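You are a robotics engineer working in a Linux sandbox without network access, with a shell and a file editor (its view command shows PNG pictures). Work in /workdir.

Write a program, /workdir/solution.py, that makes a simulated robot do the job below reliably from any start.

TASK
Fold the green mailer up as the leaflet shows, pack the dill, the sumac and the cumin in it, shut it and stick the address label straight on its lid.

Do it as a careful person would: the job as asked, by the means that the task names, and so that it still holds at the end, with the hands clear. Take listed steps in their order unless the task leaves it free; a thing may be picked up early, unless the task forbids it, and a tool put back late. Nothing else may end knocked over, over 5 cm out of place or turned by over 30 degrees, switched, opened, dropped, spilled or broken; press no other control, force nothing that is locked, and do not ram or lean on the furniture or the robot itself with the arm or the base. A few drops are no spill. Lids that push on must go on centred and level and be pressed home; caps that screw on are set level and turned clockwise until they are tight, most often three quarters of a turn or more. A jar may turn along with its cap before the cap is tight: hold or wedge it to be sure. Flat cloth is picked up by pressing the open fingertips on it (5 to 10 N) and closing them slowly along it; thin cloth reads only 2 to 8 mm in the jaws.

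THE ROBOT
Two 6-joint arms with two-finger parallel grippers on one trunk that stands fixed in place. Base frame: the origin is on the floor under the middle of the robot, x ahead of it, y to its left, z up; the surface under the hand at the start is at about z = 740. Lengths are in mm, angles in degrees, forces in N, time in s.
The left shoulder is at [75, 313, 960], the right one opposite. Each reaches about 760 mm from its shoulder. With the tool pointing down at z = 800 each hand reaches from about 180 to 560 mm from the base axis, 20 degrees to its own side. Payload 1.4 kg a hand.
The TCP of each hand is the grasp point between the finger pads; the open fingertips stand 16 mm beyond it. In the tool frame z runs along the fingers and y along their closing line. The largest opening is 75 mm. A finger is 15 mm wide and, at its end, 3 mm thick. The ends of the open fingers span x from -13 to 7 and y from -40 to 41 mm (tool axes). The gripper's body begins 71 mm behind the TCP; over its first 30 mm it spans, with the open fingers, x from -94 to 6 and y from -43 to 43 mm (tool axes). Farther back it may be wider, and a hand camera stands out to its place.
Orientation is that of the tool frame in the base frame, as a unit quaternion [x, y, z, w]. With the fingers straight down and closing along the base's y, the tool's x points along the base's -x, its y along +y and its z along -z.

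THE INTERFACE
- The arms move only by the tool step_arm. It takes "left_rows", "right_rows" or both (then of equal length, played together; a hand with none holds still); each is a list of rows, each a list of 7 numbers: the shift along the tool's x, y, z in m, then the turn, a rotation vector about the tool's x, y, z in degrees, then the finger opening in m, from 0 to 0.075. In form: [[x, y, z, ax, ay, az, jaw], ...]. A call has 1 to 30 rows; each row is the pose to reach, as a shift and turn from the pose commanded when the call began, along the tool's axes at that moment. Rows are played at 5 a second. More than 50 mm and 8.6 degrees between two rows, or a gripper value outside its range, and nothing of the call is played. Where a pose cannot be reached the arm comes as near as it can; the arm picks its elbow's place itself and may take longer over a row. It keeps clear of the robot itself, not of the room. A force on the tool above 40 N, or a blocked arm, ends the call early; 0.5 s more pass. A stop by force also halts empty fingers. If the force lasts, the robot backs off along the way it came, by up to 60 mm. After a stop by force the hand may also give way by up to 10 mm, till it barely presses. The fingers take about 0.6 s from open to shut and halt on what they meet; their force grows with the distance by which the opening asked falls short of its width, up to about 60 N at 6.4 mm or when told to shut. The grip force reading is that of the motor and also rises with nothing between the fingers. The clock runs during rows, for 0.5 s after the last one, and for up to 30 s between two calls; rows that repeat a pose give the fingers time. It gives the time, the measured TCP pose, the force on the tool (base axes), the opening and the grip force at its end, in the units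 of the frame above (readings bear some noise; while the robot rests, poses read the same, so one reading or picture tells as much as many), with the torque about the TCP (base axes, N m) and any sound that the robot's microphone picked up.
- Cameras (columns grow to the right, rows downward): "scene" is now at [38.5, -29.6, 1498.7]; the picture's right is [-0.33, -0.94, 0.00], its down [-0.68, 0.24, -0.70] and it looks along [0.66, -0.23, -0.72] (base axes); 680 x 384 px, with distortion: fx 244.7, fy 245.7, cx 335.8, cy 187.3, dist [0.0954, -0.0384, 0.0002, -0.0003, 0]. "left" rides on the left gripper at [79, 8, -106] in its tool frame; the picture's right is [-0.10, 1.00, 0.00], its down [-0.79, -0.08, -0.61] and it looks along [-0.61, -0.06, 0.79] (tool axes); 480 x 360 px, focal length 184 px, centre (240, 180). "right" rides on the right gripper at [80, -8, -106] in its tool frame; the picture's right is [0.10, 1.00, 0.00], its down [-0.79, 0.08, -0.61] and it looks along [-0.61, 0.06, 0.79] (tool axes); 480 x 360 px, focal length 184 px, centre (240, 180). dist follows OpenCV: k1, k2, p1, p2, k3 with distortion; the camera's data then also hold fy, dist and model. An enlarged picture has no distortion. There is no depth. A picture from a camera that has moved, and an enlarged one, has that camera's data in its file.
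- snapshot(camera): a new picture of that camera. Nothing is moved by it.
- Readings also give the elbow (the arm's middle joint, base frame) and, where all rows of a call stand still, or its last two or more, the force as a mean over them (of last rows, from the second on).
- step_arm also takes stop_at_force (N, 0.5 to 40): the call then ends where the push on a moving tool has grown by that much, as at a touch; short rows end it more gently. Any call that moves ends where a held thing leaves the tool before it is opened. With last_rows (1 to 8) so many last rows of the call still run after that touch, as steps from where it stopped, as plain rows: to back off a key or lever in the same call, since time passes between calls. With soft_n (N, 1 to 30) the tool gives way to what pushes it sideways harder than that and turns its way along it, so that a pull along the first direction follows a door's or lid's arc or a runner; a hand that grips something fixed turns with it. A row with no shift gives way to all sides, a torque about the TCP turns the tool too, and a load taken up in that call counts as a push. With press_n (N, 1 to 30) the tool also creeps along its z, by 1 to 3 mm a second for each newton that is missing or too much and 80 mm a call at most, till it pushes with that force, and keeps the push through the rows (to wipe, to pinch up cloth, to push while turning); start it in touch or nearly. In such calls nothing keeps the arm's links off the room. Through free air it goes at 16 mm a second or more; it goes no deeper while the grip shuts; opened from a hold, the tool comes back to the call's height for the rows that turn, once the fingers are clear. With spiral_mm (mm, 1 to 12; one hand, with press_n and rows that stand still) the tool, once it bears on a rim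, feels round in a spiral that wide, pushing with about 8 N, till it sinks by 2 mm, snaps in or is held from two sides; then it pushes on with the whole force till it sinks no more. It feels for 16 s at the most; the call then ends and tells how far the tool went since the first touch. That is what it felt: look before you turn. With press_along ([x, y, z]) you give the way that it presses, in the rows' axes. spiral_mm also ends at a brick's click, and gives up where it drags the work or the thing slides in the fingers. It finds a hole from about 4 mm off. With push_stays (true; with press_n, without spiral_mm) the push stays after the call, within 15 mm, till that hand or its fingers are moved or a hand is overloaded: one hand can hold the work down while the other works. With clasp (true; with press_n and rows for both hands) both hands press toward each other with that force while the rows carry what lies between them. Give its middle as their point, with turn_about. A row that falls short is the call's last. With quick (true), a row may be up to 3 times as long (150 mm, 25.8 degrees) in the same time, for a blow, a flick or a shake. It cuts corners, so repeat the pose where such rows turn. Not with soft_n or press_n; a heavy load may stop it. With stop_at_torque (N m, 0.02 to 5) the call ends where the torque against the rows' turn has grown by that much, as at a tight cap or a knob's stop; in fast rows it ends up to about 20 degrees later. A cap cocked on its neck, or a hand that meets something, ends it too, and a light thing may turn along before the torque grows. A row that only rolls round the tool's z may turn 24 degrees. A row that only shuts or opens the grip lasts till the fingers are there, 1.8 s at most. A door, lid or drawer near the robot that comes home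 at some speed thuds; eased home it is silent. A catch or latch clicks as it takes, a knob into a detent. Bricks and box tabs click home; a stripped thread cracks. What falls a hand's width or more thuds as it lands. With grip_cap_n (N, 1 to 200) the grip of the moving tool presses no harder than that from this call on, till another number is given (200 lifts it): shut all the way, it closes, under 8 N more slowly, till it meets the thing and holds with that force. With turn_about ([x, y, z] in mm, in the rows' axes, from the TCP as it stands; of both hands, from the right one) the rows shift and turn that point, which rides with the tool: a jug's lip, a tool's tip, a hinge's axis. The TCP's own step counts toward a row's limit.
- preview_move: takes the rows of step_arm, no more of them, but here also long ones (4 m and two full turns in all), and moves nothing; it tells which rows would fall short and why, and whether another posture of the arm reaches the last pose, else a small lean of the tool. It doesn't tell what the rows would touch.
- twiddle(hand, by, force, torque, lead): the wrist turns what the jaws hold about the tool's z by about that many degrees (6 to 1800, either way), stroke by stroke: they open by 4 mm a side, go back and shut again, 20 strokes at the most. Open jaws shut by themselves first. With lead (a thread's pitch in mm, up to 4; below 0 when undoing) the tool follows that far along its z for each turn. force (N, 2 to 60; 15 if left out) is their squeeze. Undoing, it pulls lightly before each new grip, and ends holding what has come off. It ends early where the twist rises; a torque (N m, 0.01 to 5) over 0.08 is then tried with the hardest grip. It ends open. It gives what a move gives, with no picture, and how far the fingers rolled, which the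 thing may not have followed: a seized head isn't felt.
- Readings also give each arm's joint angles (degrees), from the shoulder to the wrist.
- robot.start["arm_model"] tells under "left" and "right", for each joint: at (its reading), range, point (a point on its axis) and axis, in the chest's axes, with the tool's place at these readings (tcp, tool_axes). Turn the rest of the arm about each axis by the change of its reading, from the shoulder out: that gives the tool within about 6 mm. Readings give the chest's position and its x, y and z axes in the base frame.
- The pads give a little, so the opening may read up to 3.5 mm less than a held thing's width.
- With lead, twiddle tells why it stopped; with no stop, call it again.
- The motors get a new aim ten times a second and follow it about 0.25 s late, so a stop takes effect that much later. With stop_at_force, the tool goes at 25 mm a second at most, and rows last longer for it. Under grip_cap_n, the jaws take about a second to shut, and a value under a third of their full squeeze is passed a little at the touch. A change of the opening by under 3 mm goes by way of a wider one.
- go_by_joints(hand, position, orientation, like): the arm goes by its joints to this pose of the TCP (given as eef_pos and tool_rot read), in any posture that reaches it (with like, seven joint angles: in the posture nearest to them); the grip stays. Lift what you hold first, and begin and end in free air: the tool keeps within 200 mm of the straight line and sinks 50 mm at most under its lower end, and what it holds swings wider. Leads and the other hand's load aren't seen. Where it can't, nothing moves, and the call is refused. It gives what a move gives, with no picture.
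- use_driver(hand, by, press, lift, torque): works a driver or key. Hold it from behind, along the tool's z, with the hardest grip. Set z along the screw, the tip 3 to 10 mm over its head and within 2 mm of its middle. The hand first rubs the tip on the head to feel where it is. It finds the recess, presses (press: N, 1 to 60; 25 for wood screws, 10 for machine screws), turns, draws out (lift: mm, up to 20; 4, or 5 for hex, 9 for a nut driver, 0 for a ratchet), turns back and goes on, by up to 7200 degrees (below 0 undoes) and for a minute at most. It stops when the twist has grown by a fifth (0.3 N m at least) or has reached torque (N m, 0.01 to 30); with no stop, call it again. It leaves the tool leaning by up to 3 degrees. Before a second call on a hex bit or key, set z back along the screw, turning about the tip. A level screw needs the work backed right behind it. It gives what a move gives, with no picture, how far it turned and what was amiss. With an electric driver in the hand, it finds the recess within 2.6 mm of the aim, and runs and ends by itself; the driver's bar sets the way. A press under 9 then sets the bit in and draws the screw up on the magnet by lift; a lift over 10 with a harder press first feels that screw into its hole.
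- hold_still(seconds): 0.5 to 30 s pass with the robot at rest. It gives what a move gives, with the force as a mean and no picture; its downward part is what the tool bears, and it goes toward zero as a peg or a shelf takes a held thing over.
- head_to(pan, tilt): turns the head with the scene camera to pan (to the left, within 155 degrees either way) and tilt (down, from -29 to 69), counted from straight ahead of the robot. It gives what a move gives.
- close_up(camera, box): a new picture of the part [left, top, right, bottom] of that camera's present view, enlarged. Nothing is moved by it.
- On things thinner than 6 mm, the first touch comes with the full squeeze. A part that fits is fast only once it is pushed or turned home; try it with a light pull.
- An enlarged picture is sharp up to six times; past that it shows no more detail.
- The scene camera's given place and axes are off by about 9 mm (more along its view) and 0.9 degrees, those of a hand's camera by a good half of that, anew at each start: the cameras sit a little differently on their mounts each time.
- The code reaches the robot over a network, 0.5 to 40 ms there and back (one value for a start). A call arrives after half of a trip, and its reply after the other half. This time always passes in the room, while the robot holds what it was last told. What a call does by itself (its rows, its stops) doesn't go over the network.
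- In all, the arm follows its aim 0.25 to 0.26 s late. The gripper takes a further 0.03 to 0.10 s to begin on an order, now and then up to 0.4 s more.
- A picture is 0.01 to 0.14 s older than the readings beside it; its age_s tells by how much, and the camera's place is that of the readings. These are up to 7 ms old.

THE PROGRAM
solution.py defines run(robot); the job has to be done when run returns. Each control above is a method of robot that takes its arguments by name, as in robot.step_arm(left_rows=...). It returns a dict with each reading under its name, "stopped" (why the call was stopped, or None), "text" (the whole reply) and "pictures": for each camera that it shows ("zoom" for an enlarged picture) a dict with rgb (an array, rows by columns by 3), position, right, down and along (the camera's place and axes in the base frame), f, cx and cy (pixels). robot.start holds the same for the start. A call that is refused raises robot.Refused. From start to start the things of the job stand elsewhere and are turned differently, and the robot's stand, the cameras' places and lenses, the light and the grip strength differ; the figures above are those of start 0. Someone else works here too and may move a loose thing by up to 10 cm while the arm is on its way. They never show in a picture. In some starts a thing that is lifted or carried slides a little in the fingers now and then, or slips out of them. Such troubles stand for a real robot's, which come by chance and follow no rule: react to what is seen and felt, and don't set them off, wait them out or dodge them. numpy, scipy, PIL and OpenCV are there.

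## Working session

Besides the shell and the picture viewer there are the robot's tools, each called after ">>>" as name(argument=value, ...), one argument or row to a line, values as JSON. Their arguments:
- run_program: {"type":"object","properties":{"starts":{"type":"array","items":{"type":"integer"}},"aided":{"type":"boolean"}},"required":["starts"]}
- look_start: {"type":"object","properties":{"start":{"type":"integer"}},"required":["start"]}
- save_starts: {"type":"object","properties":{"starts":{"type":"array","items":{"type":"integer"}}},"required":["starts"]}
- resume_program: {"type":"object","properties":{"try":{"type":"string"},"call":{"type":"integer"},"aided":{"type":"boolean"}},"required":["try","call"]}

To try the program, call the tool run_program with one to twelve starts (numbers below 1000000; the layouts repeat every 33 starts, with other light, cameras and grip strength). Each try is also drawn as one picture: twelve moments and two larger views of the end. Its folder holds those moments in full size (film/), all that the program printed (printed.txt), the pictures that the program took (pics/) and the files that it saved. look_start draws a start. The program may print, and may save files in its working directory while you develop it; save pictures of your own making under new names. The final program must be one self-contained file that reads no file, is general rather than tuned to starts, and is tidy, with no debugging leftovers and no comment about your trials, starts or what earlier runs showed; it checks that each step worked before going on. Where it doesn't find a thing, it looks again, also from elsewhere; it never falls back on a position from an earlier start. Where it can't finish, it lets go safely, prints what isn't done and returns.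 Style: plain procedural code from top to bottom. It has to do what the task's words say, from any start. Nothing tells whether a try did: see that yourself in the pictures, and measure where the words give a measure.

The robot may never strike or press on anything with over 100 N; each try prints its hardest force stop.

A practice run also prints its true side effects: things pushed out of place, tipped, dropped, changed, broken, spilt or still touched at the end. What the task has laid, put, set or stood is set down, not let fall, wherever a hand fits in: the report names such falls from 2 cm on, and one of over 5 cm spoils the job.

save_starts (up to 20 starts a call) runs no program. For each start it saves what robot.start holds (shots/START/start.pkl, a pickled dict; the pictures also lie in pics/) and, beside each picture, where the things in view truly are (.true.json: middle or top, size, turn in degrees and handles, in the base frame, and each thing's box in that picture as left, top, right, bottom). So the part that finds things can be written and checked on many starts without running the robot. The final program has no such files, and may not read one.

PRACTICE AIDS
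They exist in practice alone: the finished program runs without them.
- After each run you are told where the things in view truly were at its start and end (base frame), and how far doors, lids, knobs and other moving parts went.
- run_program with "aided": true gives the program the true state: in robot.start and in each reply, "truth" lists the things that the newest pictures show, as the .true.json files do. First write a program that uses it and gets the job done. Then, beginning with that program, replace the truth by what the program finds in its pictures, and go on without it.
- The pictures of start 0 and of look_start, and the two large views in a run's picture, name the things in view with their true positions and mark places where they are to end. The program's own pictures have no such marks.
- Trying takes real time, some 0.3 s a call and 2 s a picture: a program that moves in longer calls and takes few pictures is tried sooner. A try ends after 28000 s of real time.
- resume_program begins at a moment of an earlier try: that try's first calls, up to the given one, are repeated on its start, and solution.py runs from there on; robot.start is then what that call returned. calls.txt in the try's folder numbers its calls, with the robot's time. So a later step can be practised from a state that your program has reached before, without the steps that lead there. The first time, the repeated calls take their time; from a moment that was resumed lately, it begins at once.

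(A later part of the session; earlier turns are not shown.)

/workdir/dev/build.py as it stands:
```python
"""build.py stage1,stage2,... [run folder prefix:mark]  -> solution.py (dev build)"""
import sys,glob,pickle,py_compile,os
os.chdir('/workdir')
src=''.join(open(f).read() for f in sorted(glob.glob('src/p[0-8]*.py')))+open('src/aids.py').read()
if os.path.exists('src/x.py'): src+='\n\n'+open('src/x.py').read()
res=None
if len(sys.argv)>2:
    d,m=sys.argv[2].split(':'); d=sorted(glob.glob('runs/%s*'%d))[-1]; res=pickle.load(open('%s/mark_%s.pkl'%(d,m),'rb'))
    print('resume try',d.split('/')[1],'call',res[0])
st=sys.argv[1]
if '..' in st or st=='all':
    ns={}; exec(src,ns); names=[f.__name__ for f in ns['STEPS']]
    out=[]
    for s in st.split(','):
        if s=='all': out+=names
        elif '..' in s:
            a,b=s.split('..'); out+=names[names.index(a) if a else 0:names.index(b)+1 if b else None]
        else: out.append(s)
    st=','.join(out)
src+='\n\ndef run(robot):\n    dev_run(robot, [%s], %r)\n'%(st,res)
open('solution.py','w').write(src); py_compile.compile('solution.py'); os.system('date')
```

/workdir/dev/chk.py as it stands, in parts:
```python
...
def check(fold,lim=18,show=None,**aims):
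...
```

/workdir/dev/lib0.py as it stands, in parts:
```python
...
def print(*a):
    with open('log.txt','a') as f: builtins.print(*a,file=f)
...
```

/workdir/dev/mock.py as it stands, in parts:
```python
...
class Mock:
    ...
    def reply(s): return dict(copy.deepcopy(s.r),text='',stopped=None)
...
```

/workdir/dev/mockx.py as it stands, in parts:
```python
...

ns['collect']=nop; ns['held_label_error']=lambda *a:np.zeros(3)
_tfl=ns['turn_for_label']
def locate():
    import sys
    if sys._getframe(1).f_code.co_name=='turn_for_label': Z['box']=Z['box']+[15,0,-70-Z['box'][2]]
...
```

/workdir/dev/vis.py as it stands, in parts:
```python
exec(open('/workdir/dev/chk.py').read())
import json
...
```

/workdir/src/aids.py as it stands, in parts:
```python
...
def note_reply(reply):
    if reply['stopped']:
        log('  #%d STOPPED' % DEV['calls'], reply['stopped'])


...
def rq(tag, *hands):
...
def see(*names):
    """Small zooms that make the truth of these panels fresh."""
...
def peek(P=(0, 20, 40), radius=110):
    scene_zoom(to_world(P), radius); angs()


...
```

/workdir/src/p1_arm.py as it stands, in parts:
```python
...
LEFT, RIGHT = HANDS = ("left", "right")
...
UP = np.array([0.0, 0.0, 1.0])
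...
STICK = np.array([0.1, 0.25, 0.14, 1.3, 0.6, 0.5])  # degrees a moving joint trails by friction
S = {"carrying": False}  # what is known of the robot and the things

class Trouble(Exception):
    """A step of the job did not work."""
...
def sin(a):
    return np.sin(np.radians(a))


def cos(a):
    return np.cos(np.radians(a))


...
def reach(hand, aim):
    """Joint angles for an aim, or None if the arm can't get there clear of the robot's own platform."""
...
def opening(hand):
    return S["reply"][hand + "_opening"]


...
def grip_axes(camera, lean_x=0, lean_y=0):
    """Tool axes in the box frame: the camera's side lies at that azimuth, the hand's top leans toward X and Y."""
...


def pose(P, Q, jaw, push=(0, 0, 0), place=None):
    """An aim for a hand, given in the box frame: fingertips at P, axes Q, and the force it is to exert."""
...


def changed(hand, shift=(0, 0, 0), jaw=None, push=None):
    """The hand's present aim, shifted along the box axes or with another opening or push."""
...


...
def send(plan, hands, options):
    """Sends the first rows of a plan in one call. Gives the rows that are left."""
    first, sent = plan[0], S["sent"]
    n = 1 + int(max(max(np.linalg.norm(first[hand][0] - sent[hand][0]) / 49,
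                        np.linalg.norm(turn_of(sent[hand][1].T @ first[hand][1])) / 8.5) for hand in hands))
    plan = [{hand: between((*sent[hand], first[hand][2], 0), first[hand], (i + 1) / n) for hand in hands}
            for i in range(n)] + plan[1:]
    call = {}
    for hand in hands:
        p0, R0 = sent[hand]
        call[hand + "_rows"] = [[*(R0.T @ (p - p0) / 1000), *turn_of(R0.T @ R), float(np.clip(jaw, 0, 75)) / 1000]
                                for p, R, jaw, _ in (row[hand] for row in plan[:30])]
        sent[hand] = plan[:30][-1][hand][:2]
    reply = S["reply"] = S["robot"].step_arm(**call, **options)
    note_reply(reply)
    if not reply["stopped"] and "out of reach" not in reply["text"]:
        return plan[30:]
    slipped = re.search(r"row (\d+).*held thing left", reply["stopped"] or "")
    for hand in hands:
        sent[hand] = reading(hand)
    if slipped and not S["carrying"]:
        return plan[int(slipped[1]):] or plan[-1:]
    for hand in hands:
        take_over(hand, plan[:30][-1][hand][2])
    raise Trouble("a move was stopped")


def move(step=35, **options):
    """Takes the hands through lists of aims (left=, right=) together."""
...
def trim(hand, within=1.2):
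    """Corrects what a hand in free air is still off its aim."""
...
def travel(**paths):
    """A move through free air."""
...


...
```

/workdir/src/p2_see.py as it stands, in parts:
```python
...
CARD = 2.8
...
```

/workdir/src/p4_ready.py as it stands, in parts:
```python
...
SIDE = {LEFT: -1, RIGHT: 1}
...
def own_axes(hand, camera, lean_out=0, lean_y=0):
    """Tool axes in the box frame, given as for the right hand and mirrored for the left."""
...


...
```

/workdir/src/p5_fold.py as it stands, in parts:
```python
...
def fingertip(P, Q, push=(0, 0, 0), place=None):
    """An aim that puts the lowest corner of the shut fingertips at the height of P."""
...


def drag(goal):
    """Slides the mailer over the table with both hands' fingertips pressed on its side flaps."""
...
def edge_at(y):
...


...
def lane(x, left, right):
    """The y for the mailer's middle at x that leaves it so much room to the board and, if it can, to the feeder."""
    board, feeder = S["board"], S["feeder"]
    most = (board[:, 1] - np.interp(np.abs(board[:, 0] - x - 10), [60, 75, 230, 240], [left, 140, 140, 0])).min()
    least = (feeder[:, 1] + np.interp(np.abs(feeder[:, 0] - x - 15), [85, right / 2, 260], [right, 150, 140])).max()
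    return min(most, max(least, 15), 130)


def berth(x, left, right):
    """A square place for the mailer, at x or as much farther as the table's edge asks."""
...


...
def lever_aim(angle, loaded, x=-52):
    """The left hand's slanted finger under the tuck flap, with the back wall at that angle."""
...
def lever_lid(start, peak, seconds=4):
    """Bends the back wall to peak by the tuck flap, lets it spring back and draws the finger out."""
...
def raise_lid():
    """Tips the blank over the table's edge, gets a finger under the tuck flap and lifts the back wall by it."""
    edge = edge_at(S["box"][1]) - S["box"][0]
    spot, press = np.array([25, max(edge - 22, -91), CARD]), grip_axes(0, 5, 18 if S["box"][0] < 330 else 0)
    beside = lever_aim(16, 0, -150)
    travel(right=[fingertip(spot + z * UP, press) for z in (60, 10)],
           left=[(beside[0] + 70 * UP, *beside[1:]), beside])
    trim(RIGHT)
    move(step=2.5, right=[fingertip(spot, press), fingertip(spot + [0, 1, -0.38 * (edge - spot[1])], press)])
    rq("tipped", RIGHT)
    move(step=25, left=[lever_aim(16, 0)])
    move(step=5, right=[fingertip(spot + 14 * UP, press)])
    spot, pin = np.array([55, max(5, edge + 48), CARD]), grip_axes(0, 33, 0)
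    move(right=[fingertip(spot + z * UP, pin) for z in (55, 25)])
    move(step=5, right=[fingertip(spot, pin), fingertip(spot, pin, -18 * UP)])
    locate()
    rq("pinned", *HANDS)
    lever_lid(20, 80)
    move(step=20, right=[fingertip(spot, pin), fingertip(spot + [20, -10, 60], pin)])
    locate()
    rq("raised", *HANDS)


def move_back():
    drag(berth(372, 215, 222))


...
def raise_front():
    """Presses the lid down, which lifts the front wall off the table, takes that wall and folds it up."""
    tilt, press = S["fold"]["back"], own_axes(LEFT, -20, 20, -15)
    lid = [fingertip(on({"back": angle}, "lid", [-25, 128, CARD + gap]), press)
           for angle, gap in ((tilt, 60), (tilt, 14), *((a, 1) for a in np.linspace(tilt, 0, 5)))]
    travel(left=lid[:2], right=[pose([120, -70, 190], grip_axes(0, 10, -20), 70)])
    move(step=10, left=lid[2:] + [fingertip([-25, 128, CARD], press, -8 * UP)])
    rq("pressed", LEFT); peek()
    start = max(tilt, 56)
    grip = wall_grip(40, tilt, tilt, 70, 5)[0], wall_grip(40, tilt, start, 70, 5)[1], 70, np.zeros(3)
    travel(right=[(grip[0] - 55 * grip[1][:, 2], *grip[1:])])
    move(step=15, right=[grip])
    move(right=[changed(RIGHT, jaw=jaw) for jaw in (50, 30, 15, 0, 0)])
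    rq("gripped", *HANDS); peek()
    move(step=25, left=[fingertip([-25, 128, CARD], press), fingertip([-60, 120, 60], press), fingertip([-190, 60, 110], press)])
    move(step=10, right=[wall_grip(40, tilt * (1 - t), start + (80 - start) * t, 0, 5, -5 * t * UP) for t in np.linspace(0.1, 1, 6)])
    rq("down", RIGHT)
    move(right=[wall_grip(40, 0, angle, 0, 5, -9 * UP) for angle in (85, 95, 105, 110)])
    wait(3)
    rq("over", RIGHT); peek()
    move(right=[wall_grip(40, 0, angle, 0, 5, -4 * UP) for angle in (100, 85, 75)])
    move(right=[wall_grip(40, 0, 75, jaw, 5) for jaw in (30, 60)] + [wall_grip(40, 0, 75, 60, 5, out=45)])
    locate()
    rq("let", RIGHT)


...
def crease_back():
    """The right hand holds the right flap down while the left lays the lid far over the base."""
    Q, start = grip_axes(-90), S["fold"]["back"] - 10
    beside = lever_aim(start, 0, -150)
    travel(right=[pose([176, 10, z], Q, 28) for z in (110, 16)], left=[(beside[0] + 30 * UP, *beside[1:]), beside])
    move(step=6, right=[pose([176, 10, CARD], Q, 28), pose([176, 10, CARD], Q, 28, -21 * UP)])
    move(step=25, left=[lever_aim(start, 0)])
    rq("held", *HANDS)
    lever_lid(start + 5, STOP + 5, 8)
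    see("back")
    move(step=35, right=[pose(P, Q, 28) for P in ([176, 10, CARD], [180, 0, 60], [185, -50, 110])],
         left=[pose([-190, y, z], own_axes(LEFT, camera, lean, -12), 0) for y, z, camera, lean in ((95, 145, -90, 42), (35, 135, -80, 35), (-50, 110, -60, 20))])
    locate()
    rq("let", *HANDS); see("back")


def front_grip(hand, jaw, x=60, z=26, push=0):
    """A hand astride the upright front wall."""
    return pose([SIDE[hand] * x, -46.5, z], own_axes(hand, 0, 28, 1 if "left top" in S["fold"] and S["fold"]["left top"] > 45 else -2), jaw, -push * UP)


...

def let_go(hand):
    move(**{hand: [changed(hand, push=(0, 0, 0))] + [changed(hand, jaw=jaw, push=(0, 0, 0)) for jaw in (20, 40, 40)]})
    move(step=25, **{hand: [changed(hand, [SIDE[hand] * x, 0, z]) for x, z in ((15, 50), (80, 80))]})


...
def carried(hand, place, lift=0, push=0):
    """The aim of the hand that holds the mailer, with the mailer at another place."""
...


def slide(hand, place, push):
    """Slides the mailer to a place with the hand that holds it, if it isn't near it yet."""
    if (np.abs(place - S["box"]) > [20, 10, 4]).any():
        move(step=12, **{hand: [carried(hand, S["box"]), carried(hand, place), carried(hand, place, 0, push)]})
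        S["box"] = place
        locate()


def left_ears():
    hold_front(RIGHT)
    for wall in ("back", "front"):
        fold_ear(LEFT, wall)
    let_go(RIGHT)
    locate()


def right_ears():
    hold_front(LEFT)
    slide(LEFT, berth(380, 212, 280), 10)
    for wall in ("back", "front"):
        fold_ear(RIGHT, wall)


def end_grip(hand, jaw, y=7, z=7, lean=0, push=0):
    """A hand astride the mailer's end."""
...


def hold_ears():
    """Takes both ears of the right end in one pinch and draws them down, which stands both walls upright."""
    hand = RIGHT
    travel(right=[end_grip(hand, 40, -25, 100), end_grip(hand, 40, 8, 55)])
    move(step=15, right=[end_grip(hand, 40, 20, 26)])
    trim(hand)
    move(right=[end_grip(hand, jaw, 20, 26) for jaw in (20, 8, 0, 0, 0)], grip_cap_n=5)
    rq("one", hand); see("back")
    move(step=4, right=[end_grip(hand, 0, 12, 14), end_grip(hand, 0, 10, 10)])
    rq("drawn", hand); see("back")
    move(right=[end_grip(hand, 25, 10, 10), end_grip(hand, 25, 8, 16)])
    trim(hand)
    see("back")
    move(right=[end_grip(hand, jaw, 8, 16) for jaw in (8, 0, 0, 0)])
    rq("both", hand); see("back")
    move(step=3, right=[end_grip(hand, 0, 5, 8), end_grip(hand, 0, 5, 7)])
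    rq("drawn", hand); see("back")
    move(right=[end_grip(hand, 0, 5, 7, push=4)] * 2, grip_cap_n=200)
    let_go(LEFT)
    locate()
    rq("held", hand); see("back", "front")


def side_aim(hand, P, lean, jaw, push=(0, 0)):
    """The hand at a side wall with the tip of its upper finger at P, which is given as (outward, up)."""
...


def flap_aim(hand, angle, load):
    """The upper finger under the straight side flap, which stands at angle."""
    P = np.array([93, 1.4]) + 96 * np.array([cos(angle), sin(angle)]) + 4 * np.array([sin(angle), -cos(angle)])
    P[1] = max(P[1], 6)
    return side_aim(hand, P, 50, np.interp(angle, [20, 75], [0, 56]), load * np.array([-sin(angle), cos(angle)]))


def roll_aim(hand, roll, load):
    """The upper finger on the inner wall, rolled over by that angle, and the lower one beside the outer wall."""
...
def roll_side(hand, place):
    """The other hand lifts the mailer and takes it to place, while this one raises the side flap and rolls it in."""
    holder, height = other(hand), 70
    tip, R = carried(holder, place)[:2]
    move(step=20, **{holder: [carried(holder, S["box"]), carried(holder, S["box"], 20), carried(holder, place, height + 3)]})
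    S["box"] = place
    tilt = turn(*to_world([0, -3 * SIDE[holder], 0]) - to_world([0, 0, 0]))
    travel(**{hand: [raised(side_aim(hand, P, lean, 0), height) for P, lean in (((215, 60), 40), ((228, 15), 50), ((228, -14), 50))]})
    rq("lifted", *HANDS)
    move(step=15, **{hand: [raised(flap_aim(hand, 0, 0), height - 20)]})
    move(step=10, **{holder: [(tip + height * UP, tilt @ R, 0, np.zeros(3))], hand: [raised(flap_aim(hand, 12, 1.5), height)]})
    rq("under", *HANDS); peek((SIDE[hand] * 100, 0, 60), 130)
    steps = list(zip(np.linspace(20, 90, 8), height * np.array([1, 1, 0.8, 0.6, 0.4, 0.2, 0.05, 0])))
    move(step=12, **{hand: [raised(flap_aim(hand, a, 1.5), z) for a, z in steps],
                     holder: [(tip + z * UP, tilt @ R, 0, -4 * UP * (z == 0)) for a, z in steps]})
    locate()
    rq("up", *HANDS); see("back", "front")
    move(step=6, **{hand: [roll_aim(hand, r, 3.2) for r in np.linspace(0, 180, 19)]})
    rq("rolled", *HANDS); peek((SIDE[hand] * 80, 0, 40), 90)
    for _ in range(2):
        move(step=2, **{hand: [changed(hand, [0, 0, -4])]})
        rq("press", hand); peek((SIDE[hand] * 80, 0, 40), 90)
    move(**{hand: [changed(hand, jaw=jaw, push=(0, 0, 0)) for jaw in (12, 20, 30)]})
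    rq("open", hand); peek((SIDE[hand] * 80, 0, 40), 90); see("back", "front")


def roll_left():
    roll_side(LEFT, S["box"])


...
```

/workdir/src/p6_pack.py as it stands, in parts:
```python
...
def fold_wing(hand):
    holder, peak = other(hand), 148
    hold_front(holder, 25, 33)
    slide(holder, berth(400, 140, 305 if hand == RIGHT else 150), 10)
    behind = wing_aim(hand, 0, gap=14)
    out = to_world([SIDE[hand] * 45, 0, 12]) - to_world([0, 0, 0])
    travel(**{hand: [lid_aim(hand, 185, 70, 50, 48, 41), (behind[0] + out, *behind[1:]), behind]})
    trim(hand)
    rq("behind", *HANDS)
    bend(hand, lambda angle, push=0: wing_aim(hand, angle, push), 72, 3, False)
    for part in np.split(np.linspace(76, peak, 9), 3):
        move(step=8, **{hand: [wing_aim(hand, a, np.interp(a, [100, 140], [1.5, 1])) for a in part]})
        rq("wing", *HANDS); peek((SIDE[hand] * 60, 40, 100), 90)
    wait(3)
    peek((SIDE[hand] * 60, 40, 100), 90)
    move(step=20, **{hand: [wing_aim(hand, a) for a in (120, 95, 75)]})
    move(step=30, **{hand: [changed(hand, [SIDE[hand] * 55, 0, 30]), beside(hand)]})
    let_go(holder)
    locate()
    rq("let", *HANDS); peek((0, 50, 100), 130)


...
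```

View /tmp/m.png

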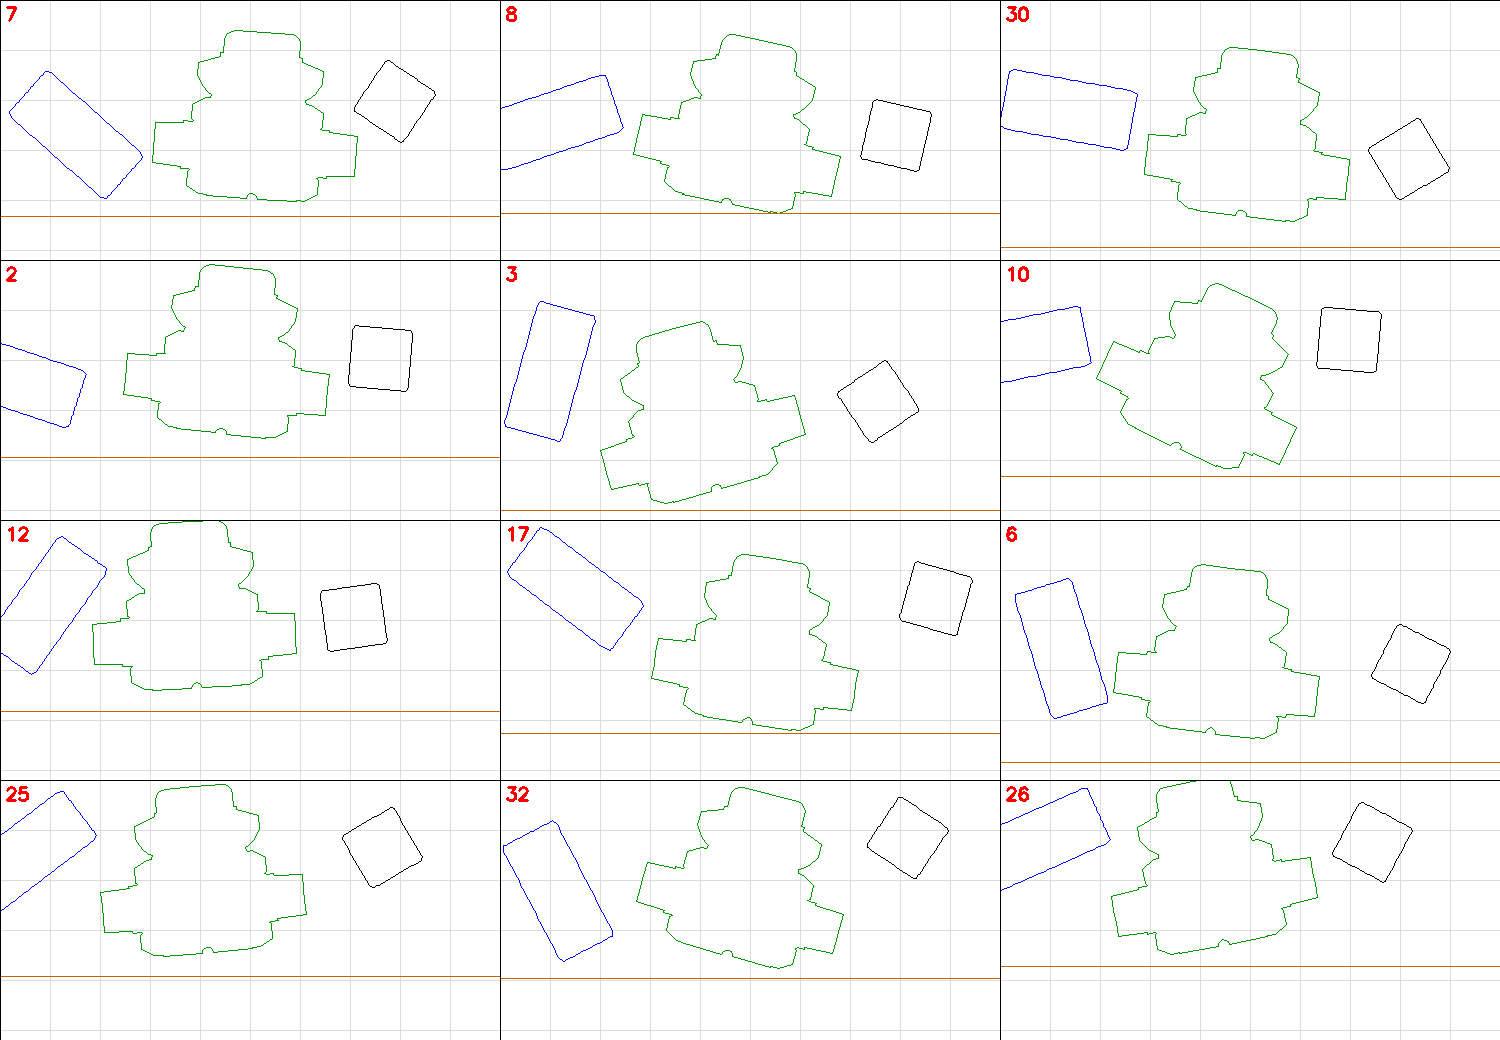

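```bash
cd /workdir && cp -r src /tmp/src_058 && python3 - <<'E'
import re
p='src/p5_fold.py'; s=open(p).read()
def rep(a,b):
    global s
    assert s.count(a)==1,(a,s.count(a)); s=s.replace(a,b)
rep("    return min(most, max(least, 15), 130)\n","    return min(max(most, min(most + 30, least - 40)), max(least, 15), 130)\n")
rep("""    spot, pin = np.array([55, max(5, edge + 48), CARD]), grip_axes(0, 33, 0)""","""    spot, pin = np.array([70, max(-10, edge + 24), CARD]), grip_axes(0, 45, -10)""")
rep("lever_lid(20, 80)","lever_lid(20, 92)")
rep("drag(berth(372, 215, 222))","drag(berth(min(372, edge_at(0) + 140), 215, 222))")
a=s.index("def front_grip("); b=s.index("def let_go(")
s=s[:a]+'''def front_grip(hand, angle, jaw, x=60, z=26, push=0):
    """A hand astride the front wall, which stands at angle."""
    return pose([SIDE[hand] * x, -46.5 - z * cos(angle), z], own_axes(hand, 0, 28, angle - 90), jaw, -push * UP)


def hold_front(hand, angle, x=60, z=26):
    """Takes the front wall and presses the mailer on the table with it."""
    travel(**{hand: [front_grip(hand, angle, 45, x + 25, 100), front_grip(hand, angle, 45, x + 12, 62)]})
    move(step=15, **{hand: [front_grip(hand, angle, 45, x, z)]})
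    trim(hand)
    move(**{hand: [front_grip(hand, angle, jaw, x, z) for jaw in (25, 10, 0, 0)] + [front_grip(hand, angle, 0, x, z, 10)]})
    locate()
    rq("hold", hand)


'''+s[b:]
rep('''def slide(hand, place, push):
    """Slides the mailer to a place with the hand that holds it, if it isn't near it yet."""
    if (np.abs(place - S["box"]) > [20, 10, 4]).any():
        move(step=12, **{hand: [carried(hand, S["box"]), carried(hand, place), carried(hand, place, 0, push)]})
''','''def slide(hand, place, push, lift=0):
    """Takes the mailer to a place with the hand that holds it, if it isn't near it yet."""
    if (np.abs(place - S["box"]) > [20, 10, 4]).any():
        ways = (S["box"], 0, 0), (S["box"], lift, 0), (place, lift, 0), (place, 0, 0), (place, 0, push)
        move(step=12, **{hand: [carried(hand, *way) for way in ways]})
''')
rep('''    hold_front(RIGHT)
''','''    hold_front(RIGHT, 80)
    slide(RIGHT, berth(375, 215, 222), 10)
''')
rep('''    hold_front(LEFT)
    slide(LEFT, berth(380, 212, 280), 10)
''','''    hold_front(LEFT, 80)
    slide(LEFT, berth(380, 212, 280), 10, 25)
''')
rep('''    travel(right=[end_grip(hand, 40, -25, 100), end_grip(hand, 40, 8, 55)])
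''','''    move(left=[front_grip(LEFT, 88, 0, push=10)])
    travel(right=[end_grip(hand, 40, -25, 100), end_grip(hand, 40, 8, 55)])
    locate()
''')
rep('''    P = np.array([93, 1.4]) + 96 * np.array([cos(angle), sin(angle)]) + 4 * np.array([sin(angle), -cos(angle)])
''','''    radius = np.interp(angle, [12, 40], [96, 76])
    P = np.array([93, 1.4]) + radius * np.array([cos(angle), sin(angle)]) + 4 * np.array([sin(angle), -cos(angle)])
''')
a=s.index("    move(step=6, **{hand: [roll_aim(hand, r, 3.2)"); b=s.index("def roll_left(")
s=s[:a]+'''    clicks = S["clicks"]
    move(step=6, **{hand: [roll_aim(hand, 0, 1.5)] + [roll_aim(hand, r, 3.2) for r in np.linspace(0, 140, 15)]})
    rq("rolled", *HANDS); peek((SIDE[hand] * 80, 0, 40), 90)
    for attempt in range(3):
        lock_side(hand, 9 - attempt / 2, clicks)
        if S["clicks"] > clicks:
            break
    move(**{hand: [changed(hand, jaw=jaw, push=(0, 0, 0)) for jaw in (12, 20, 30)]})
    rq("open", hand); peek((SIDE[hand] * 80, 0, 40), 90); see("back", "front")
    if S["clicks"] == clicks:
        raise Trouble(f"the {hand} side did not click")


def lock_side(hand, jaw, clicks):
    """Pinches the side's walls together, rising so that the tab clears the floor, and draws the tab down into its slot."""
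    ways = ((67, 24), 8, 31), ((68, 27), 6, 29), ((84.5, 33), 0, jaw), ((84.5, 34), 0, jaw)
    move(step=3, **{hand: [side_aim(hand, *way) for way in ways]})
    rq("pinched", hand); peek((SIDE[hand] * 80, 0, 40), 90)
    for z in (28, 24, 20):
        if S["clicks"] > clicks or opening(hand) > 12:
            return
        move(step=2, **{hand: [side_aim(hand, (84.5, z), 0, jaw)]})
        rq("press", hand); peek((SIDE[hand] * 80, 0, 40), 90)


'''+s[b:]
open(p,'w').write(s)
p='src/p6_pack.py'; s=open(p).read()
rep("hold_front(holder, 25, 33)","hold_front(holder, 91, 25, 33)")
open(p,'w').write(s)
p='src/p1_arm.py'; s=open(p).read()
rep('S = {"carrying": False}','S = {"carrying": False, "clicks": 0}')
rep('''    note_reply(reply)
''','''    S["clicks"] += reply["text"].count("click")
    note_reply(reply)
''')
open(p,'w').write(s)
E
sed -i "s/^ns\['collect'\]=nop;/ns['lock_side']=(lambda f:lambda *a:(f(*a),Z.update(clicks=Z['clicks']+1)))(ns['lock_side']); ns['collect']=nop;/" dev/mockx.py
python3 dev/build.py all; (python3 dev/mock2.py 3 7 30 > /tmp/k1 2>&1 & python3 dev/mock2.py 24 13 12 > /tmp/k2 2>&1; wait); cat /tmp/k1 /tmp/k2 | grep -v -E "wrist wrist|turn_for_label card|lay_label card|lower_lid card" | cut -c1-220
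```

```text
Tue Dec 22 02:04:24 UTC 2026
START 3
call 32 raise_lid right body 8 bodyc row 17
call 33 raise_lid right body 9 bodyc row 3
call 35 raise_lid right body 7 bodyc row 4
call 37 raise_lid right body -11 yawm row 8
call 40 raise_lid right body -7 yawm row 0
box [340.  47. -90.] call 61 crease_back OBST 8 finm feeder row 7/8
call 63 crease_back left body -24 camc row 22
call 64 crease_back left body -24 camc row 0
call 65 crease_back OBST 8 finm feeder row 0/13
box [380. 105. -90.] call 123 roll_right OBST 5 body feeder row 11/12
call 124 roll_right OBST 10 body feeder row 0/3
call 228 turn_for_label OBST 8 cam feeder row 6/8
calls 254 clock 595
UNREACH left [-52.  -75.5  94.8] [ 16.3   4.7 173.  -51.2  51.   36.7] 4.5
START 7
box [372.   0. -90.] call 61 crease_back OBST 1 finm feeder row 7/8
call 65 crease_back OBST 2 finm feeder row 0/13
call 85 right_ears OBST 8 body feeder row 17/19
call 86 right_ears OBST 8 body feeder row 3/17
call 179 right_wing OBST 6 cam feeder row 3/7
calls 250 clock 579
START 30
call 32 raise_lid OBST 4 body dill row 18/19
call 37 raise_lid right body -7 yawm row 8
call 40 raise_lid right body -3 yawm row 0
box [345.  15. -90.] call 95 right_ears OBST 1 cam feeder row 0/5
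box [380.  26. -90.] call 123 roll_right OBST 4 body feeder row 11/12
call 124 roll_right OBST 7 body feeder row 0/3
calls 254 clock 590
START 24
call 37 raise_lid right body -6 yawm row 8
call 40 raise_lid right body -2 yawm row 0
calls 251 clock 581
START 13
call 35 raise_lid hands (11.2, 'Rcam', 'table') row 7
call 36 raise_lid hands (11.2, 'Rcam', 'table') row 0
call 37 raise_lid hands (11.2, 'Rcam', 'table') row 0
call 38 raise_lid hands (11.2, 'Rcam', 'table') row 0
calls 247 clock 573
START 12
call 35 raise_lid hands (11.0, 'Rcam', 'table') row 7
call 36 raise_lid hands (11.2, 'Rcam', 'table') row 0
call 37 raise_lid hands (11.2, 'Rcam', 'table') row 0
call 38 raise_lid hands (11.0, 'Rcam', 'table') row 0
box [372.  71. -90.] call 59 crease_back OBST 5 body feeder row 7/8
call 63 crease_back OBST 7 finm feeder row 0/13
call 177 right_wing OBST 1 cam feeder row 5/7
call 178 right_wing OBST 6 cam feeder row 0/4
call 184 right_wing OBST 5 cam feeder row 0/8
calls 248 clock 581
```

```bash
cd /workdir && cat > /tmp/a.py <<'E'
exec(open('/workdir/dev/chk.py').read())
import re
for bx,by in ((268,15),(268,60),(300,15)):
    S['box']=np.array([bx,by,-90.])
    for X,Y,cam,lean,ly in ((70,-10,0,42,-4),(80,-15,0,42,-3),(120,-15,0,35,-3),(120,-15,0,40,0),(135,-15,0,35,0),(120,-15,-90,42,-3),(80,-15,-90,50,-3)):
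        a=fingertip([X,Y,CARD],grip_axes(cam,lean,ly))
        print(bx,by,(X,Y,cam,lean,ly),reach(RIGHT,a) is not None,re.sub(r'(Ltip|Lfin|Rtip)\S+ \S+ ?','',check({'back':90,'lid':8},lim=22,right=a,left=lever_aim(90,1))))
E
python3 /tmp/a.py | cut -c1-200
```

```text
268 15 (70, -10, 0, 42, -4) True Rbody-tuck 7, Rbody-lid 8, Rbody-rwg 9, Rfinp-base 19, Rfinp-row 19, Rfinp-table 22, rwrist-tuck 27, ryawm-tuck 23, rroll-rwg 24
268 15 (80, -15, 0, 42, -3) True Rbody-tuck 11, Rbody-lid 11, Rbody-rwg 12, Rfinp-row 19, Rfinp-base 20, Rfinp-table 22, ryawm-tuck 32, rroll-rwg 27
268 15 (120, -15, 0, 35, -3) True Rbody-rwg 12, Rbody-lid 13, Rfinp-row 21, Rfinp-rwt 21, Rbody-tuck 22, 
268 15 (120, -15, 0, 40, 0) True Rbody-rwg 7, Rfinm-row 20, Rfinm-rwt 20, 
268 15 (135, -15, 0, 35, 0) True Rbody-rwg 8, Rfinm-riw 21, Rfinm-rwt 21
268 15 (120, -15, -90, 42, -3) False Rfinm-row 17, Rfinm-rwt 17, Rfinm-riw 20, Rfinm-table 20, Rfinp-rbe 20, rcamc-platform -24
268 15 (80, -15, -90, 50, -3) False Rbody-rwg -5, Rfinm-rbe -0, Rfinm-row 14, Rfinm-table 17, Rfinm-base 17, Rfinp-bw 21, rroll-rwg 22, rcamc-platform -24
268 60 (70, -10, 0, 42, -4) True Rbody-tuck 7, Rbody-lid 8, Rbody-rwg 9, Rfinp-base 19, Rfinp-row 19, Rfinp-table 22, rwrist-tuck 27, ryawm-tuck 22, rroll-rwg 24
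268 60 (80, -15, 0, 42, -3) True Rbody-tuck 11, Rbody-lid 11, Rbody-rwg 12, Rfinp-row 19, Rfinp-base 20, Rfinp-table 22, ryawm-tuck 31, rroll-rwg 27
268 60 (120, -15, 0, 35, -3) True Rbody-rwg 12, Rbody-lid 13, Rfinp-row 21, Rfinp-rwt 21, Rbody-tuck 22, 
268 60 (120, -15, 0, 40, 0) True Rbody-rwg 7, Rfinm-row 20, Rfinm-rwt 20, 
268 60 (135, -15, 0, 35, 0) True Rbody-rwg 8, Rfinm-riw 21, Rfinm-rwt 21
268 60 (120, -15, -90, 42, -3) False Rfinm-row 17, Rfinm-rwt 17, Rfinm-riw 20, Rfinm-table 20, Rfinp-rbe 20, rcamc-platform -24
268 60 (80, -15, -90, 50, -3) False Rbody-rwg -5, Rfinm-rbe -0, Rfinm-row 14, Rfinm-table 17, Rfinm-base 17, Rfinp-bw 21, rroll-rwg 22, rcamc-platform -24
300 15 (70, -10, 0, 42, -4) True Rbody-tuck 7, Rbody-lid 8, Rbody-rwg 9, Rfinp-base 19, Rfinp-row 19, Rfinp-table 22, rwrist-tuck 27, ryawm-tuck 24, rroll-rwg 24
300 15 (80, -15, 0, 42, -3) True Rbody-tuck 11, Rbody-lid 11, Rbody-rwg 12, Rfinp-row 19, Rfinp-base 20, Rfinp-table 22, ryawm-tuck 33, rroll-rwg 27
300 15 (120, -15, 0, 35, -3) True Rbody-rwg 12, Rbody-lid 13, Rfinp-row 21, Rfinp-rwt 21, Rbody-tuck 22, 
300 15 (120, -15, 0, 40, 0) True Rbody-rwg 7, Rfinm-row 20, Rfinm-rwt 20, 
300 15 (135, -15, 0, 35, 0) True Rbody-rwg 8, Rfinm-riw 21, Rfinm-rwt 21
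300 15 (120, -15, -90, 42, -3) False Rfinm-row 17, Rfinm-rwt 17, Rfinm-riw 20, Rfinm-table 20, Rfinp-rbe 20, rcamc-platform 7
300 15 (80, -15, -90, 50, -3) False Rbody-rwg -5, Rfinm-rbe -0, Rfinm-row 14, Rfinm-table 17, Rfinm-base 17, Rfinp-bw 21, rroll-rwg 22, rcamc-platform 7
```

```bash
cd /workdir && python3 - <<'E'
p='src/p5_fold.py'; s=open(p).read()
def rep(a,b):
    global s
    assert s.count(a)==1,(a,s.count(a)); s=s.replace(a,b)
rep("""np.array([70, max(-10, edge + 24), CARD]), grip_axes(0, 45, -10)""","""np.array([80, max(-22, edge + 24), CARD]), grip_axes(0, 41, -np.interp(S["box"][0], [275, 340], [3, 12]))""")
rep("lever_lid(20, 92)","lever_lid(20, 90)")
rep("""    rq("down", RIGHT)
""","""    rq("down", RIGHT)
    slide(RIGHT, berth(372, 215, 222), 5)
""")
s=s.replace("Q, 28)","Q, 20)").replace("Q, 28, -21","Q, 20, -21")
open(p,'w').write(s)
E
grep -n "Q, 2[08]" src/p5_fold.py | cut -c1-120; python3 dev/build.py ..free_box; (python3 dev/mock2.py 3 > /tmp/k1 2>&1 & python3 dev/mock2.py 13 > /tmp/k2 2>&1; wait); cat /tmp/k1 /tmp/k2 | grep -v -E "^  --|wrist wrist|turn_for_label card|lay_label card|lower_lid card" | cut -c1-220; python3 dev/build.py all
```

```text
200:    travel(right=[pose([176, 10, z], Q, 20) for z in (110, 16)], left=[(beside[0] + 30 * UP, *beside[1:]), beside])
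201:    move(step=6, right=[pose([176, 10, CARD], Q, 20), pose([176, 10, CARD], Q, 20, -21 * UP)])
206:    move(step=35, right=[pose(P, Q, 20) for P in ([176, 10, CARD], [180, 0, 60], [185, -50, 110])],
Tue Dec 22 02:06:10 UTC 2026
START 3
call 32 raise_lid right body 8 bodyc row 17
call 33 raise_lid right body 9 bodyc row 3
call 35 raise_lid right body 7 bodyc row 4
call 37 raise_lid right body -0 yawm row 8
call 40 raise_lid right body 3 yawm row 0
box [340.  47. -90.]   -- raise_front 55 134
call 62 crease_back OBST 9 body feeder row 7/8
box [380. 105. -90.]   -- hold_ears 106 274
call 123 roll_right OBST 5 body feeder row 11/12
call 124 roll_right OBST 10 body feeder row 0/3
calls 138 clock 337
START 13
box [413.  15. -90.]   -- raise_front 52 127
box [413.  15. -90.]   -- hold_ears 102 263
box [413.  15. -90.]   -- free_box 133 323
calls 133 clock 323
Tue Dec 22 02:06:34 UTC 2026
```

>>> run_program(
  starts=[27,19,18,3,7,13,29,24,0,12],
  aided=true,
)

```text
start 27: the program ran to its end; ended at 377 s after 312 calls; force stops 0; side effects: parcel right inner is still touched; parcel left side is still touched; parcel left inner is still touched; picture: runs/059_start27/film.png
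truly, at the start (base frame, mm): green mailer middle [412.0, 40.0, 741.0], turned -95.0 degrees; dill middle [583.0, 469.0, 759.0], turned 109.0 degrees; green mailer inside top [416.0, 40.0, 743.0], turned -95.0 degrees; sumac middle [503.0, 441.0, 759.0], turned 109.0 degrees; cumin middle [422.0, 414.0, 759.0], turned 109.0 degrees; address label middle [474.0, -328.0, 815.0], turned -94.0 degrees; label feeder middle [521.0, -331.0, 777.0], turned -94.0 degrees; green mailer right inner wall middle [397.0, -138.0, 741.0], turned to 0.0 degrees (shut 90.0, open 0.0); green mailer right wall top middle [399.0, -109.0, 741.0], turned to -0.0 degrees (shut 90.0, open 0.0); white parcel board middle [503.0, 441.0, 744.0], turned 109.0 degrees; green mailer right outer wall middle [402.0, -79.0, 741.0], turned to -0.0 degrees (shut 90.0, open 0.0); green mailer right front ear middle [332.0, -63.0, 741.0], turned to -0.0 degrees (shut 90.0, open 0.0); green mailer right back ear middle [474.0, -75.0, 741.0], turned to 0.0 degrees (shut 90.0, open 0.0)
truly, at the end (base frame, mm): green mailer middle [386.0, 34.0, 742.0], turned -91.0 degrees; green mailer inside top [390.0, 34.0, 743.0], turned -91.0 degrees; cumin middle [422.0, 414.0, 759.0], turned 109.0 degrees; address label middle [474.0, -328.0, 815.0], turned -94.0 degrees; green mailer left outer wall middle [387.0, 127.0, 768.0], turned to 90.4 degrees (shut 90.0, open 0.0); green mailer left inner wall middle [387.0, 120.0, 769.0], turned to 95.7 degrees (shut 90.0, open 0.0); green mailer right wall top middle [385.0, -59.0, 795.0], turned to 81.5 degrees (shut 90.0, open 0.0); green mailer left front ear middle [360.0, 124.0, 767.0], turned to 89.8 degrees (shut 90.0, open 0.0); green mailer right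 inner wall middle [385.0, -38.0, 778.0], turned to 57.0 degrees (shut 90.0, open 0.0); green mailer left wall top middle [387.0, 123.0, 795.0], turned to 84.9 degrees (shut 90.0, open 0.0); green mailer right outer wall middle [385.0, -61.0, 768.0], turned to 86.5 degrees (shut 90.0, open 0.0); green mailer right front ear middle [358.0, -56.0, 767.0], turned to 89.0 degrees (shut 90.0, open 0.0); green mailer left back ear middle [415.0, 123.0, 768.0], turned to 89.8 degrees (shut 90.0, open 0.0); green mailer right lid wing middle [439.0, -68.0, 839.0], turned to -0.1 degrees (shut 90.0, open 0.0); green mailer front wall middle [339.0, 34.0, 768.0], turned to 88.7 degrees (shut 90.0, open 0.0); green mailer left lid wing middle [441.0, 134.0, 839.0], turned to 0.1 degrees (shut 90.0, open 0.0)
truly, parts that move: green mailer right inner wall turns from 90 (shut) to 0 (open) degrees: 0 at the start, 0 to 75.4 on the way, 57 at the end; green mailer right wall top turns from 90 (shut) to 0 (open) degrees: -0 at the start, -0.7 to 96.9 on the way, 81.5 at the end; green mailer right outer wall turns from 90 (shut) to 0 (open) degrees: -0 at the start, -0.1 to 89.4 on the way, 86.5 at the end; green mailer right front ear turns from 90 (shut) to 0 (open) degrees: -0 at the start, -2.9 to 154.7 on the way, 89 at the end; green mailer right back ear turns from 90 (shut) to 0 (open) degrees: 0 at the start, -3.4 to 160.3 on the way, 88.8 at the end; green mailer left inner wall turns from 90 (shut) to 0 (open) degrees: -0 at the start, -0 to 108.5 on the way, 95.7 at the end; green mailer left wall top turns from 90 (shut) to 0 (open) degrees: -0 at the start, -0 to 97.3 on the way, 84.9 at the end; green mailer left front ear turns from 90 (shut) to 0 (open) degrees: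 -0 at the start, -2.9 to 146 on the way, 89.8 at the end

start 19: the program ran to its end; ended at 358 s after 294 calls; force stops 0; side effects: parcel right back ear is still touched; picture: runs/059_start19/film.png
truly, at the start (base frame, mm): green mailer middle [365.0, -44.0, 741.0], turned -89.0 degrees; dill middle [336.0, 478.0, 759.0], turned -147.0 degrees; green mailer inside top [369.0, -44.0, 743.0], turned -89.0 degrees; sumac middle [382.0, 406.0, 759.0], turned -147.0 degrees; cumin middle [429.0, 335.0, 759.0], turned -147.0 degrees; address label middle [399.0, -329.0, 815.0], turned -109.0 degrees; green mailer front wall middle [293.0, -44.0, 741.0], turned to 0.0 degrees (shut 90.0, open 0.0); green mailer left front ear middle [293.0, 65.0, 741.0], turned to -0.0 degrees (shut 90.0, open 0.0); green mailer left outer wall middle [364.0, 76.0, 741.0], turned to -0.0 degrees (shut 90.0, open 0.0); green mailer right front ear middle [295.0, -154.0, 741.0], turned to -0.0 degrees (shut 90.0, open 0.0); green mailer left wall top middle [364.0, 106.0, 741.0], turned to -0.0 degrees (shut 90.0, open 0.0); green mailer back wall middle [439.0, -43.0, 741.0], turned to -0.0 degrees (shut 90.0, open 0.0); green mailer left inner wall middle [364.0, 135.0, 741.0], turned to -0.0 degrees (shut 90.0, open 0.0); green mailer left back ear middle [436.0, 67.0, 741.0], turned to 0.0 degrees (shut 90.0, open 0.0); green mailer right outer wall middle [367.0, -164.0, 741.0], turned to -0.0 degrees (shut 90.0, open 0.0); green mailer right wall top middle [367.0, -194.0, 741.0], turned to -0.0 degrees (shut 90.0, open 0.0)
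truly, at the end (base frame, mm): green mailer middle [417.0, 55.0, 742.0], turned -103.0 degrees; green mailer inside top [421.0, 54.0, 743.0], turned -103.0 degrees; sumac middle [382.0, 406.0, 759.0], turned -147.0 degrees; cumin middle [429.0, 335.0, 759.0], turned -147.0 degrees; green mailer left front ear middle [404.0, 153.0, 771.0], turned to 83.1 degrees (shut 90.0, open 0.0); green mailer right back ear middle [427.0, -44.0, 770.0], turned to 77.7 degrees (shut 90.0, open 0.0); green mailer right outer wall middle [390.0, -62.0, 742.0], turned to 0.5 degrees (shut 90.0, open 0.0); green mailer right front ear middle [363.0, -27.0, 771.0], turned to 83.6 degrees (shut 90.0, open 0.0); green mailer left back ear middle [468.0, 137.0, 770.0], turned to 86.6 degrees (shut 90.0, open 0.0); green mailer left outer wall middle [444.0, 172.0, 742.0], turned to 0.7 degrees (shut 90.0, open 0.0); green mailer right wall top middle [383.0, -91.0, 742.0], turned to -0.5 degrees (shut 90.0, open 0.0); green mailer right inner wall middle [376.0, -119.0, 742.0], turned to 0.5 degrees (shut 90.0, open 0.0); green mailer right lid wing middle [457.0, -58.0, 838.0], turned to 0.0 degrees (shut 90.0, open 0.0); green mailer left inner wall middle [457.0, 229.0, 744.0], turned to 1.3 degrees (shut 90.0, open 0.0); green mailer front wall middle [365.0, 67.0, 767.0], turned to 74.5 degrees (shut 90.0, open 0.0); green mailer left lid wing middle [502.0, 139.0, 838.0], turned to 0.1 degrees (shut 90.0, open 0.0)
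truly, parts that move: green mailer front wall turns from 90 (shut) to 0 (open) degrees: 0 at the start, -1.6 to 138.3 on the way, 74.5 at the end; green mailer left front ear turns from 90 (shut) to 0 (open) degrees: -0 at the start, -7.5 to 146.2 on the way, 83.1 at the end; green mailer left outer wall turns from 90 (shut) to 0 (open) degrees: -0 at the start, -0.1 to 5.4 on the way, 0.7 at the end; green mailer right front ear turns from 90 (shut) to 0 (open) degrees: -0 at the start, -7.5 to 147.3 on the way, 83.6 at the end; green mailer left wall top turns from 90 (shut) to 0 (open) degrees: -0 at the start, -0 to 1.3 on the way, 1.3 at the end; green mailer back wall turns from 90 (shut) to 0 (open) degrees: -0 at the start, -0 to 90 on the way, 78.6 at the end; green mailer left inner wall turns from 90 (shut) to 0 (open) degrees: -0 at the start, -0 to 1.3 on the way, 1.3 at the end; green mailer left back ear turns from 90 (shut) to 0 (open) degrees: 0 at the start, -1.2 to 153 on the way, 86.6 at the end

start 18: the program ran to its end; ended at 349 s after 286 calls; force stops 0; side effects: parcel right front ear is still touched; parcel right back ear is still touched; picture: runs/059_start18/film.png
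truly, at the start (base frame, mm): green mailer middle [470.0, -54.0, 741.0], turned -122.0 degrees; dill middle [479.0, 249.0, 759.0], turned 15.0 degrees; green mailer inside top [473.0, -57.0, 743.0], turned -122.0 degrees; sumac middle [456.0, 330.0, 759.0], turned 15.0 degrees; cumin middle [434.0, 412.0, 759.0], turned 15.0 degrees; address label middle [458.0, -417.0, 815.0], turned -54.0 degrees; green mailer left front ear middle [467.0, 77.0, 741.0], turned to -0.0 degrees (shut 90.0, open 0.0); green mailer front wall middle [408.0, -16.0, 741.0], turned to 0.0 degrees (shut 90.0, open 0.0); white parcel board middle [456.0, 330.0, 744.0], turned 15.0 degrees; green mailer left outer wall middle [533.0, 47.0, 741.0], turned to -0.0 degrees (shut 90.0, open 0.0); green mailer left wall top middle [549.0, 73.0, 741.0], turned to -0.0 degrees (shut 90.0, open 0.0); green mailer left inner wall middle [564.0, 97.0, 741.0], turned to -0.0 degrees (shut 90.0, open 0.0); label feeder middle [497.0, -389.0, 777.0], turned -54.0 degrees; green mailer right front ear middle [351.0, -110.0, 741.0], turned to -0.0 degrees (shut 90.0, open 0.0); green mailer left back ear middle [588.0, 1.0, 741.0], turned to 0.0 degrees (shut 90.0, open 0.0); green mailer right inner wall middle [375.0, -206.0, 741.0], turned to 0.0 degrees (shut 90.0, open 0.0)
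truly, at the end (base frame, mm): green mailer middle [374.0, -14.0, 742.0], turned -86.0 degrees; green mailer inside top [378.0, -14.0, 743.0], turned -86.0 degrees; address label middle [458.0, -417.0, 815.0], turned -54.0 degrees; green mailer left front ear middle [341.0, 74.0, 767.0], turned to 89.4 degrees (shut 90.0, open 0.0); green mailer left inner wall middle [368.0, 72.0, 771.0], turned to 105.2 degrees (shut 90.0, open 0.0); green mailer left outer wall middle [368.0, 79.0, 768.0], turned to 89.7 degrees (shut 90.0, open 0.0); green mailer right front ear middle [353.0, -105.0, 767.0], turned to 92.0 degrees (shut 90.0, open 0.0); green mailer left wall top middle [368.0, 76.0, 796.0], turned to 73.7 degrees (shut 90.0, open 0.0); green mailer right back ear middle [410.0, -101.0, 769.0], turned to 91.6 degrees (shut 90.0, open 0.0); green mailer right outer wall middle [382.0, -134.0, 742.0], turned to 1.0 degrees (shut 90.0, open 0.0); green mailer left back ear middle [398.0, 78.0, 769.0], turned to 89.4 degrees (shut 90.0, open 0.0); green mailer right wall top middle [384.0, -163.0, 743.0], turned to -0.7 degrees (shut 90.0, open 0.0); green mailer front wall middle [327.0, -17.0, 768.0], turned to 88.4 degrees (shut 90.0, open 0.0); green mailer right inner wall middle [386.0, -192.0, 743.0], turned to 0.6 degrees (shut 90.0, open 0.0); green mailer right lid wing middle [440.0, -111.0, 839.0], turned to 0.1 degrees (shut 90.0, open 0.0); green mailer back wall middle [424.0, -10.0, 768.0], turned to 82.4 degrees (shut 90.0, open 0.0)
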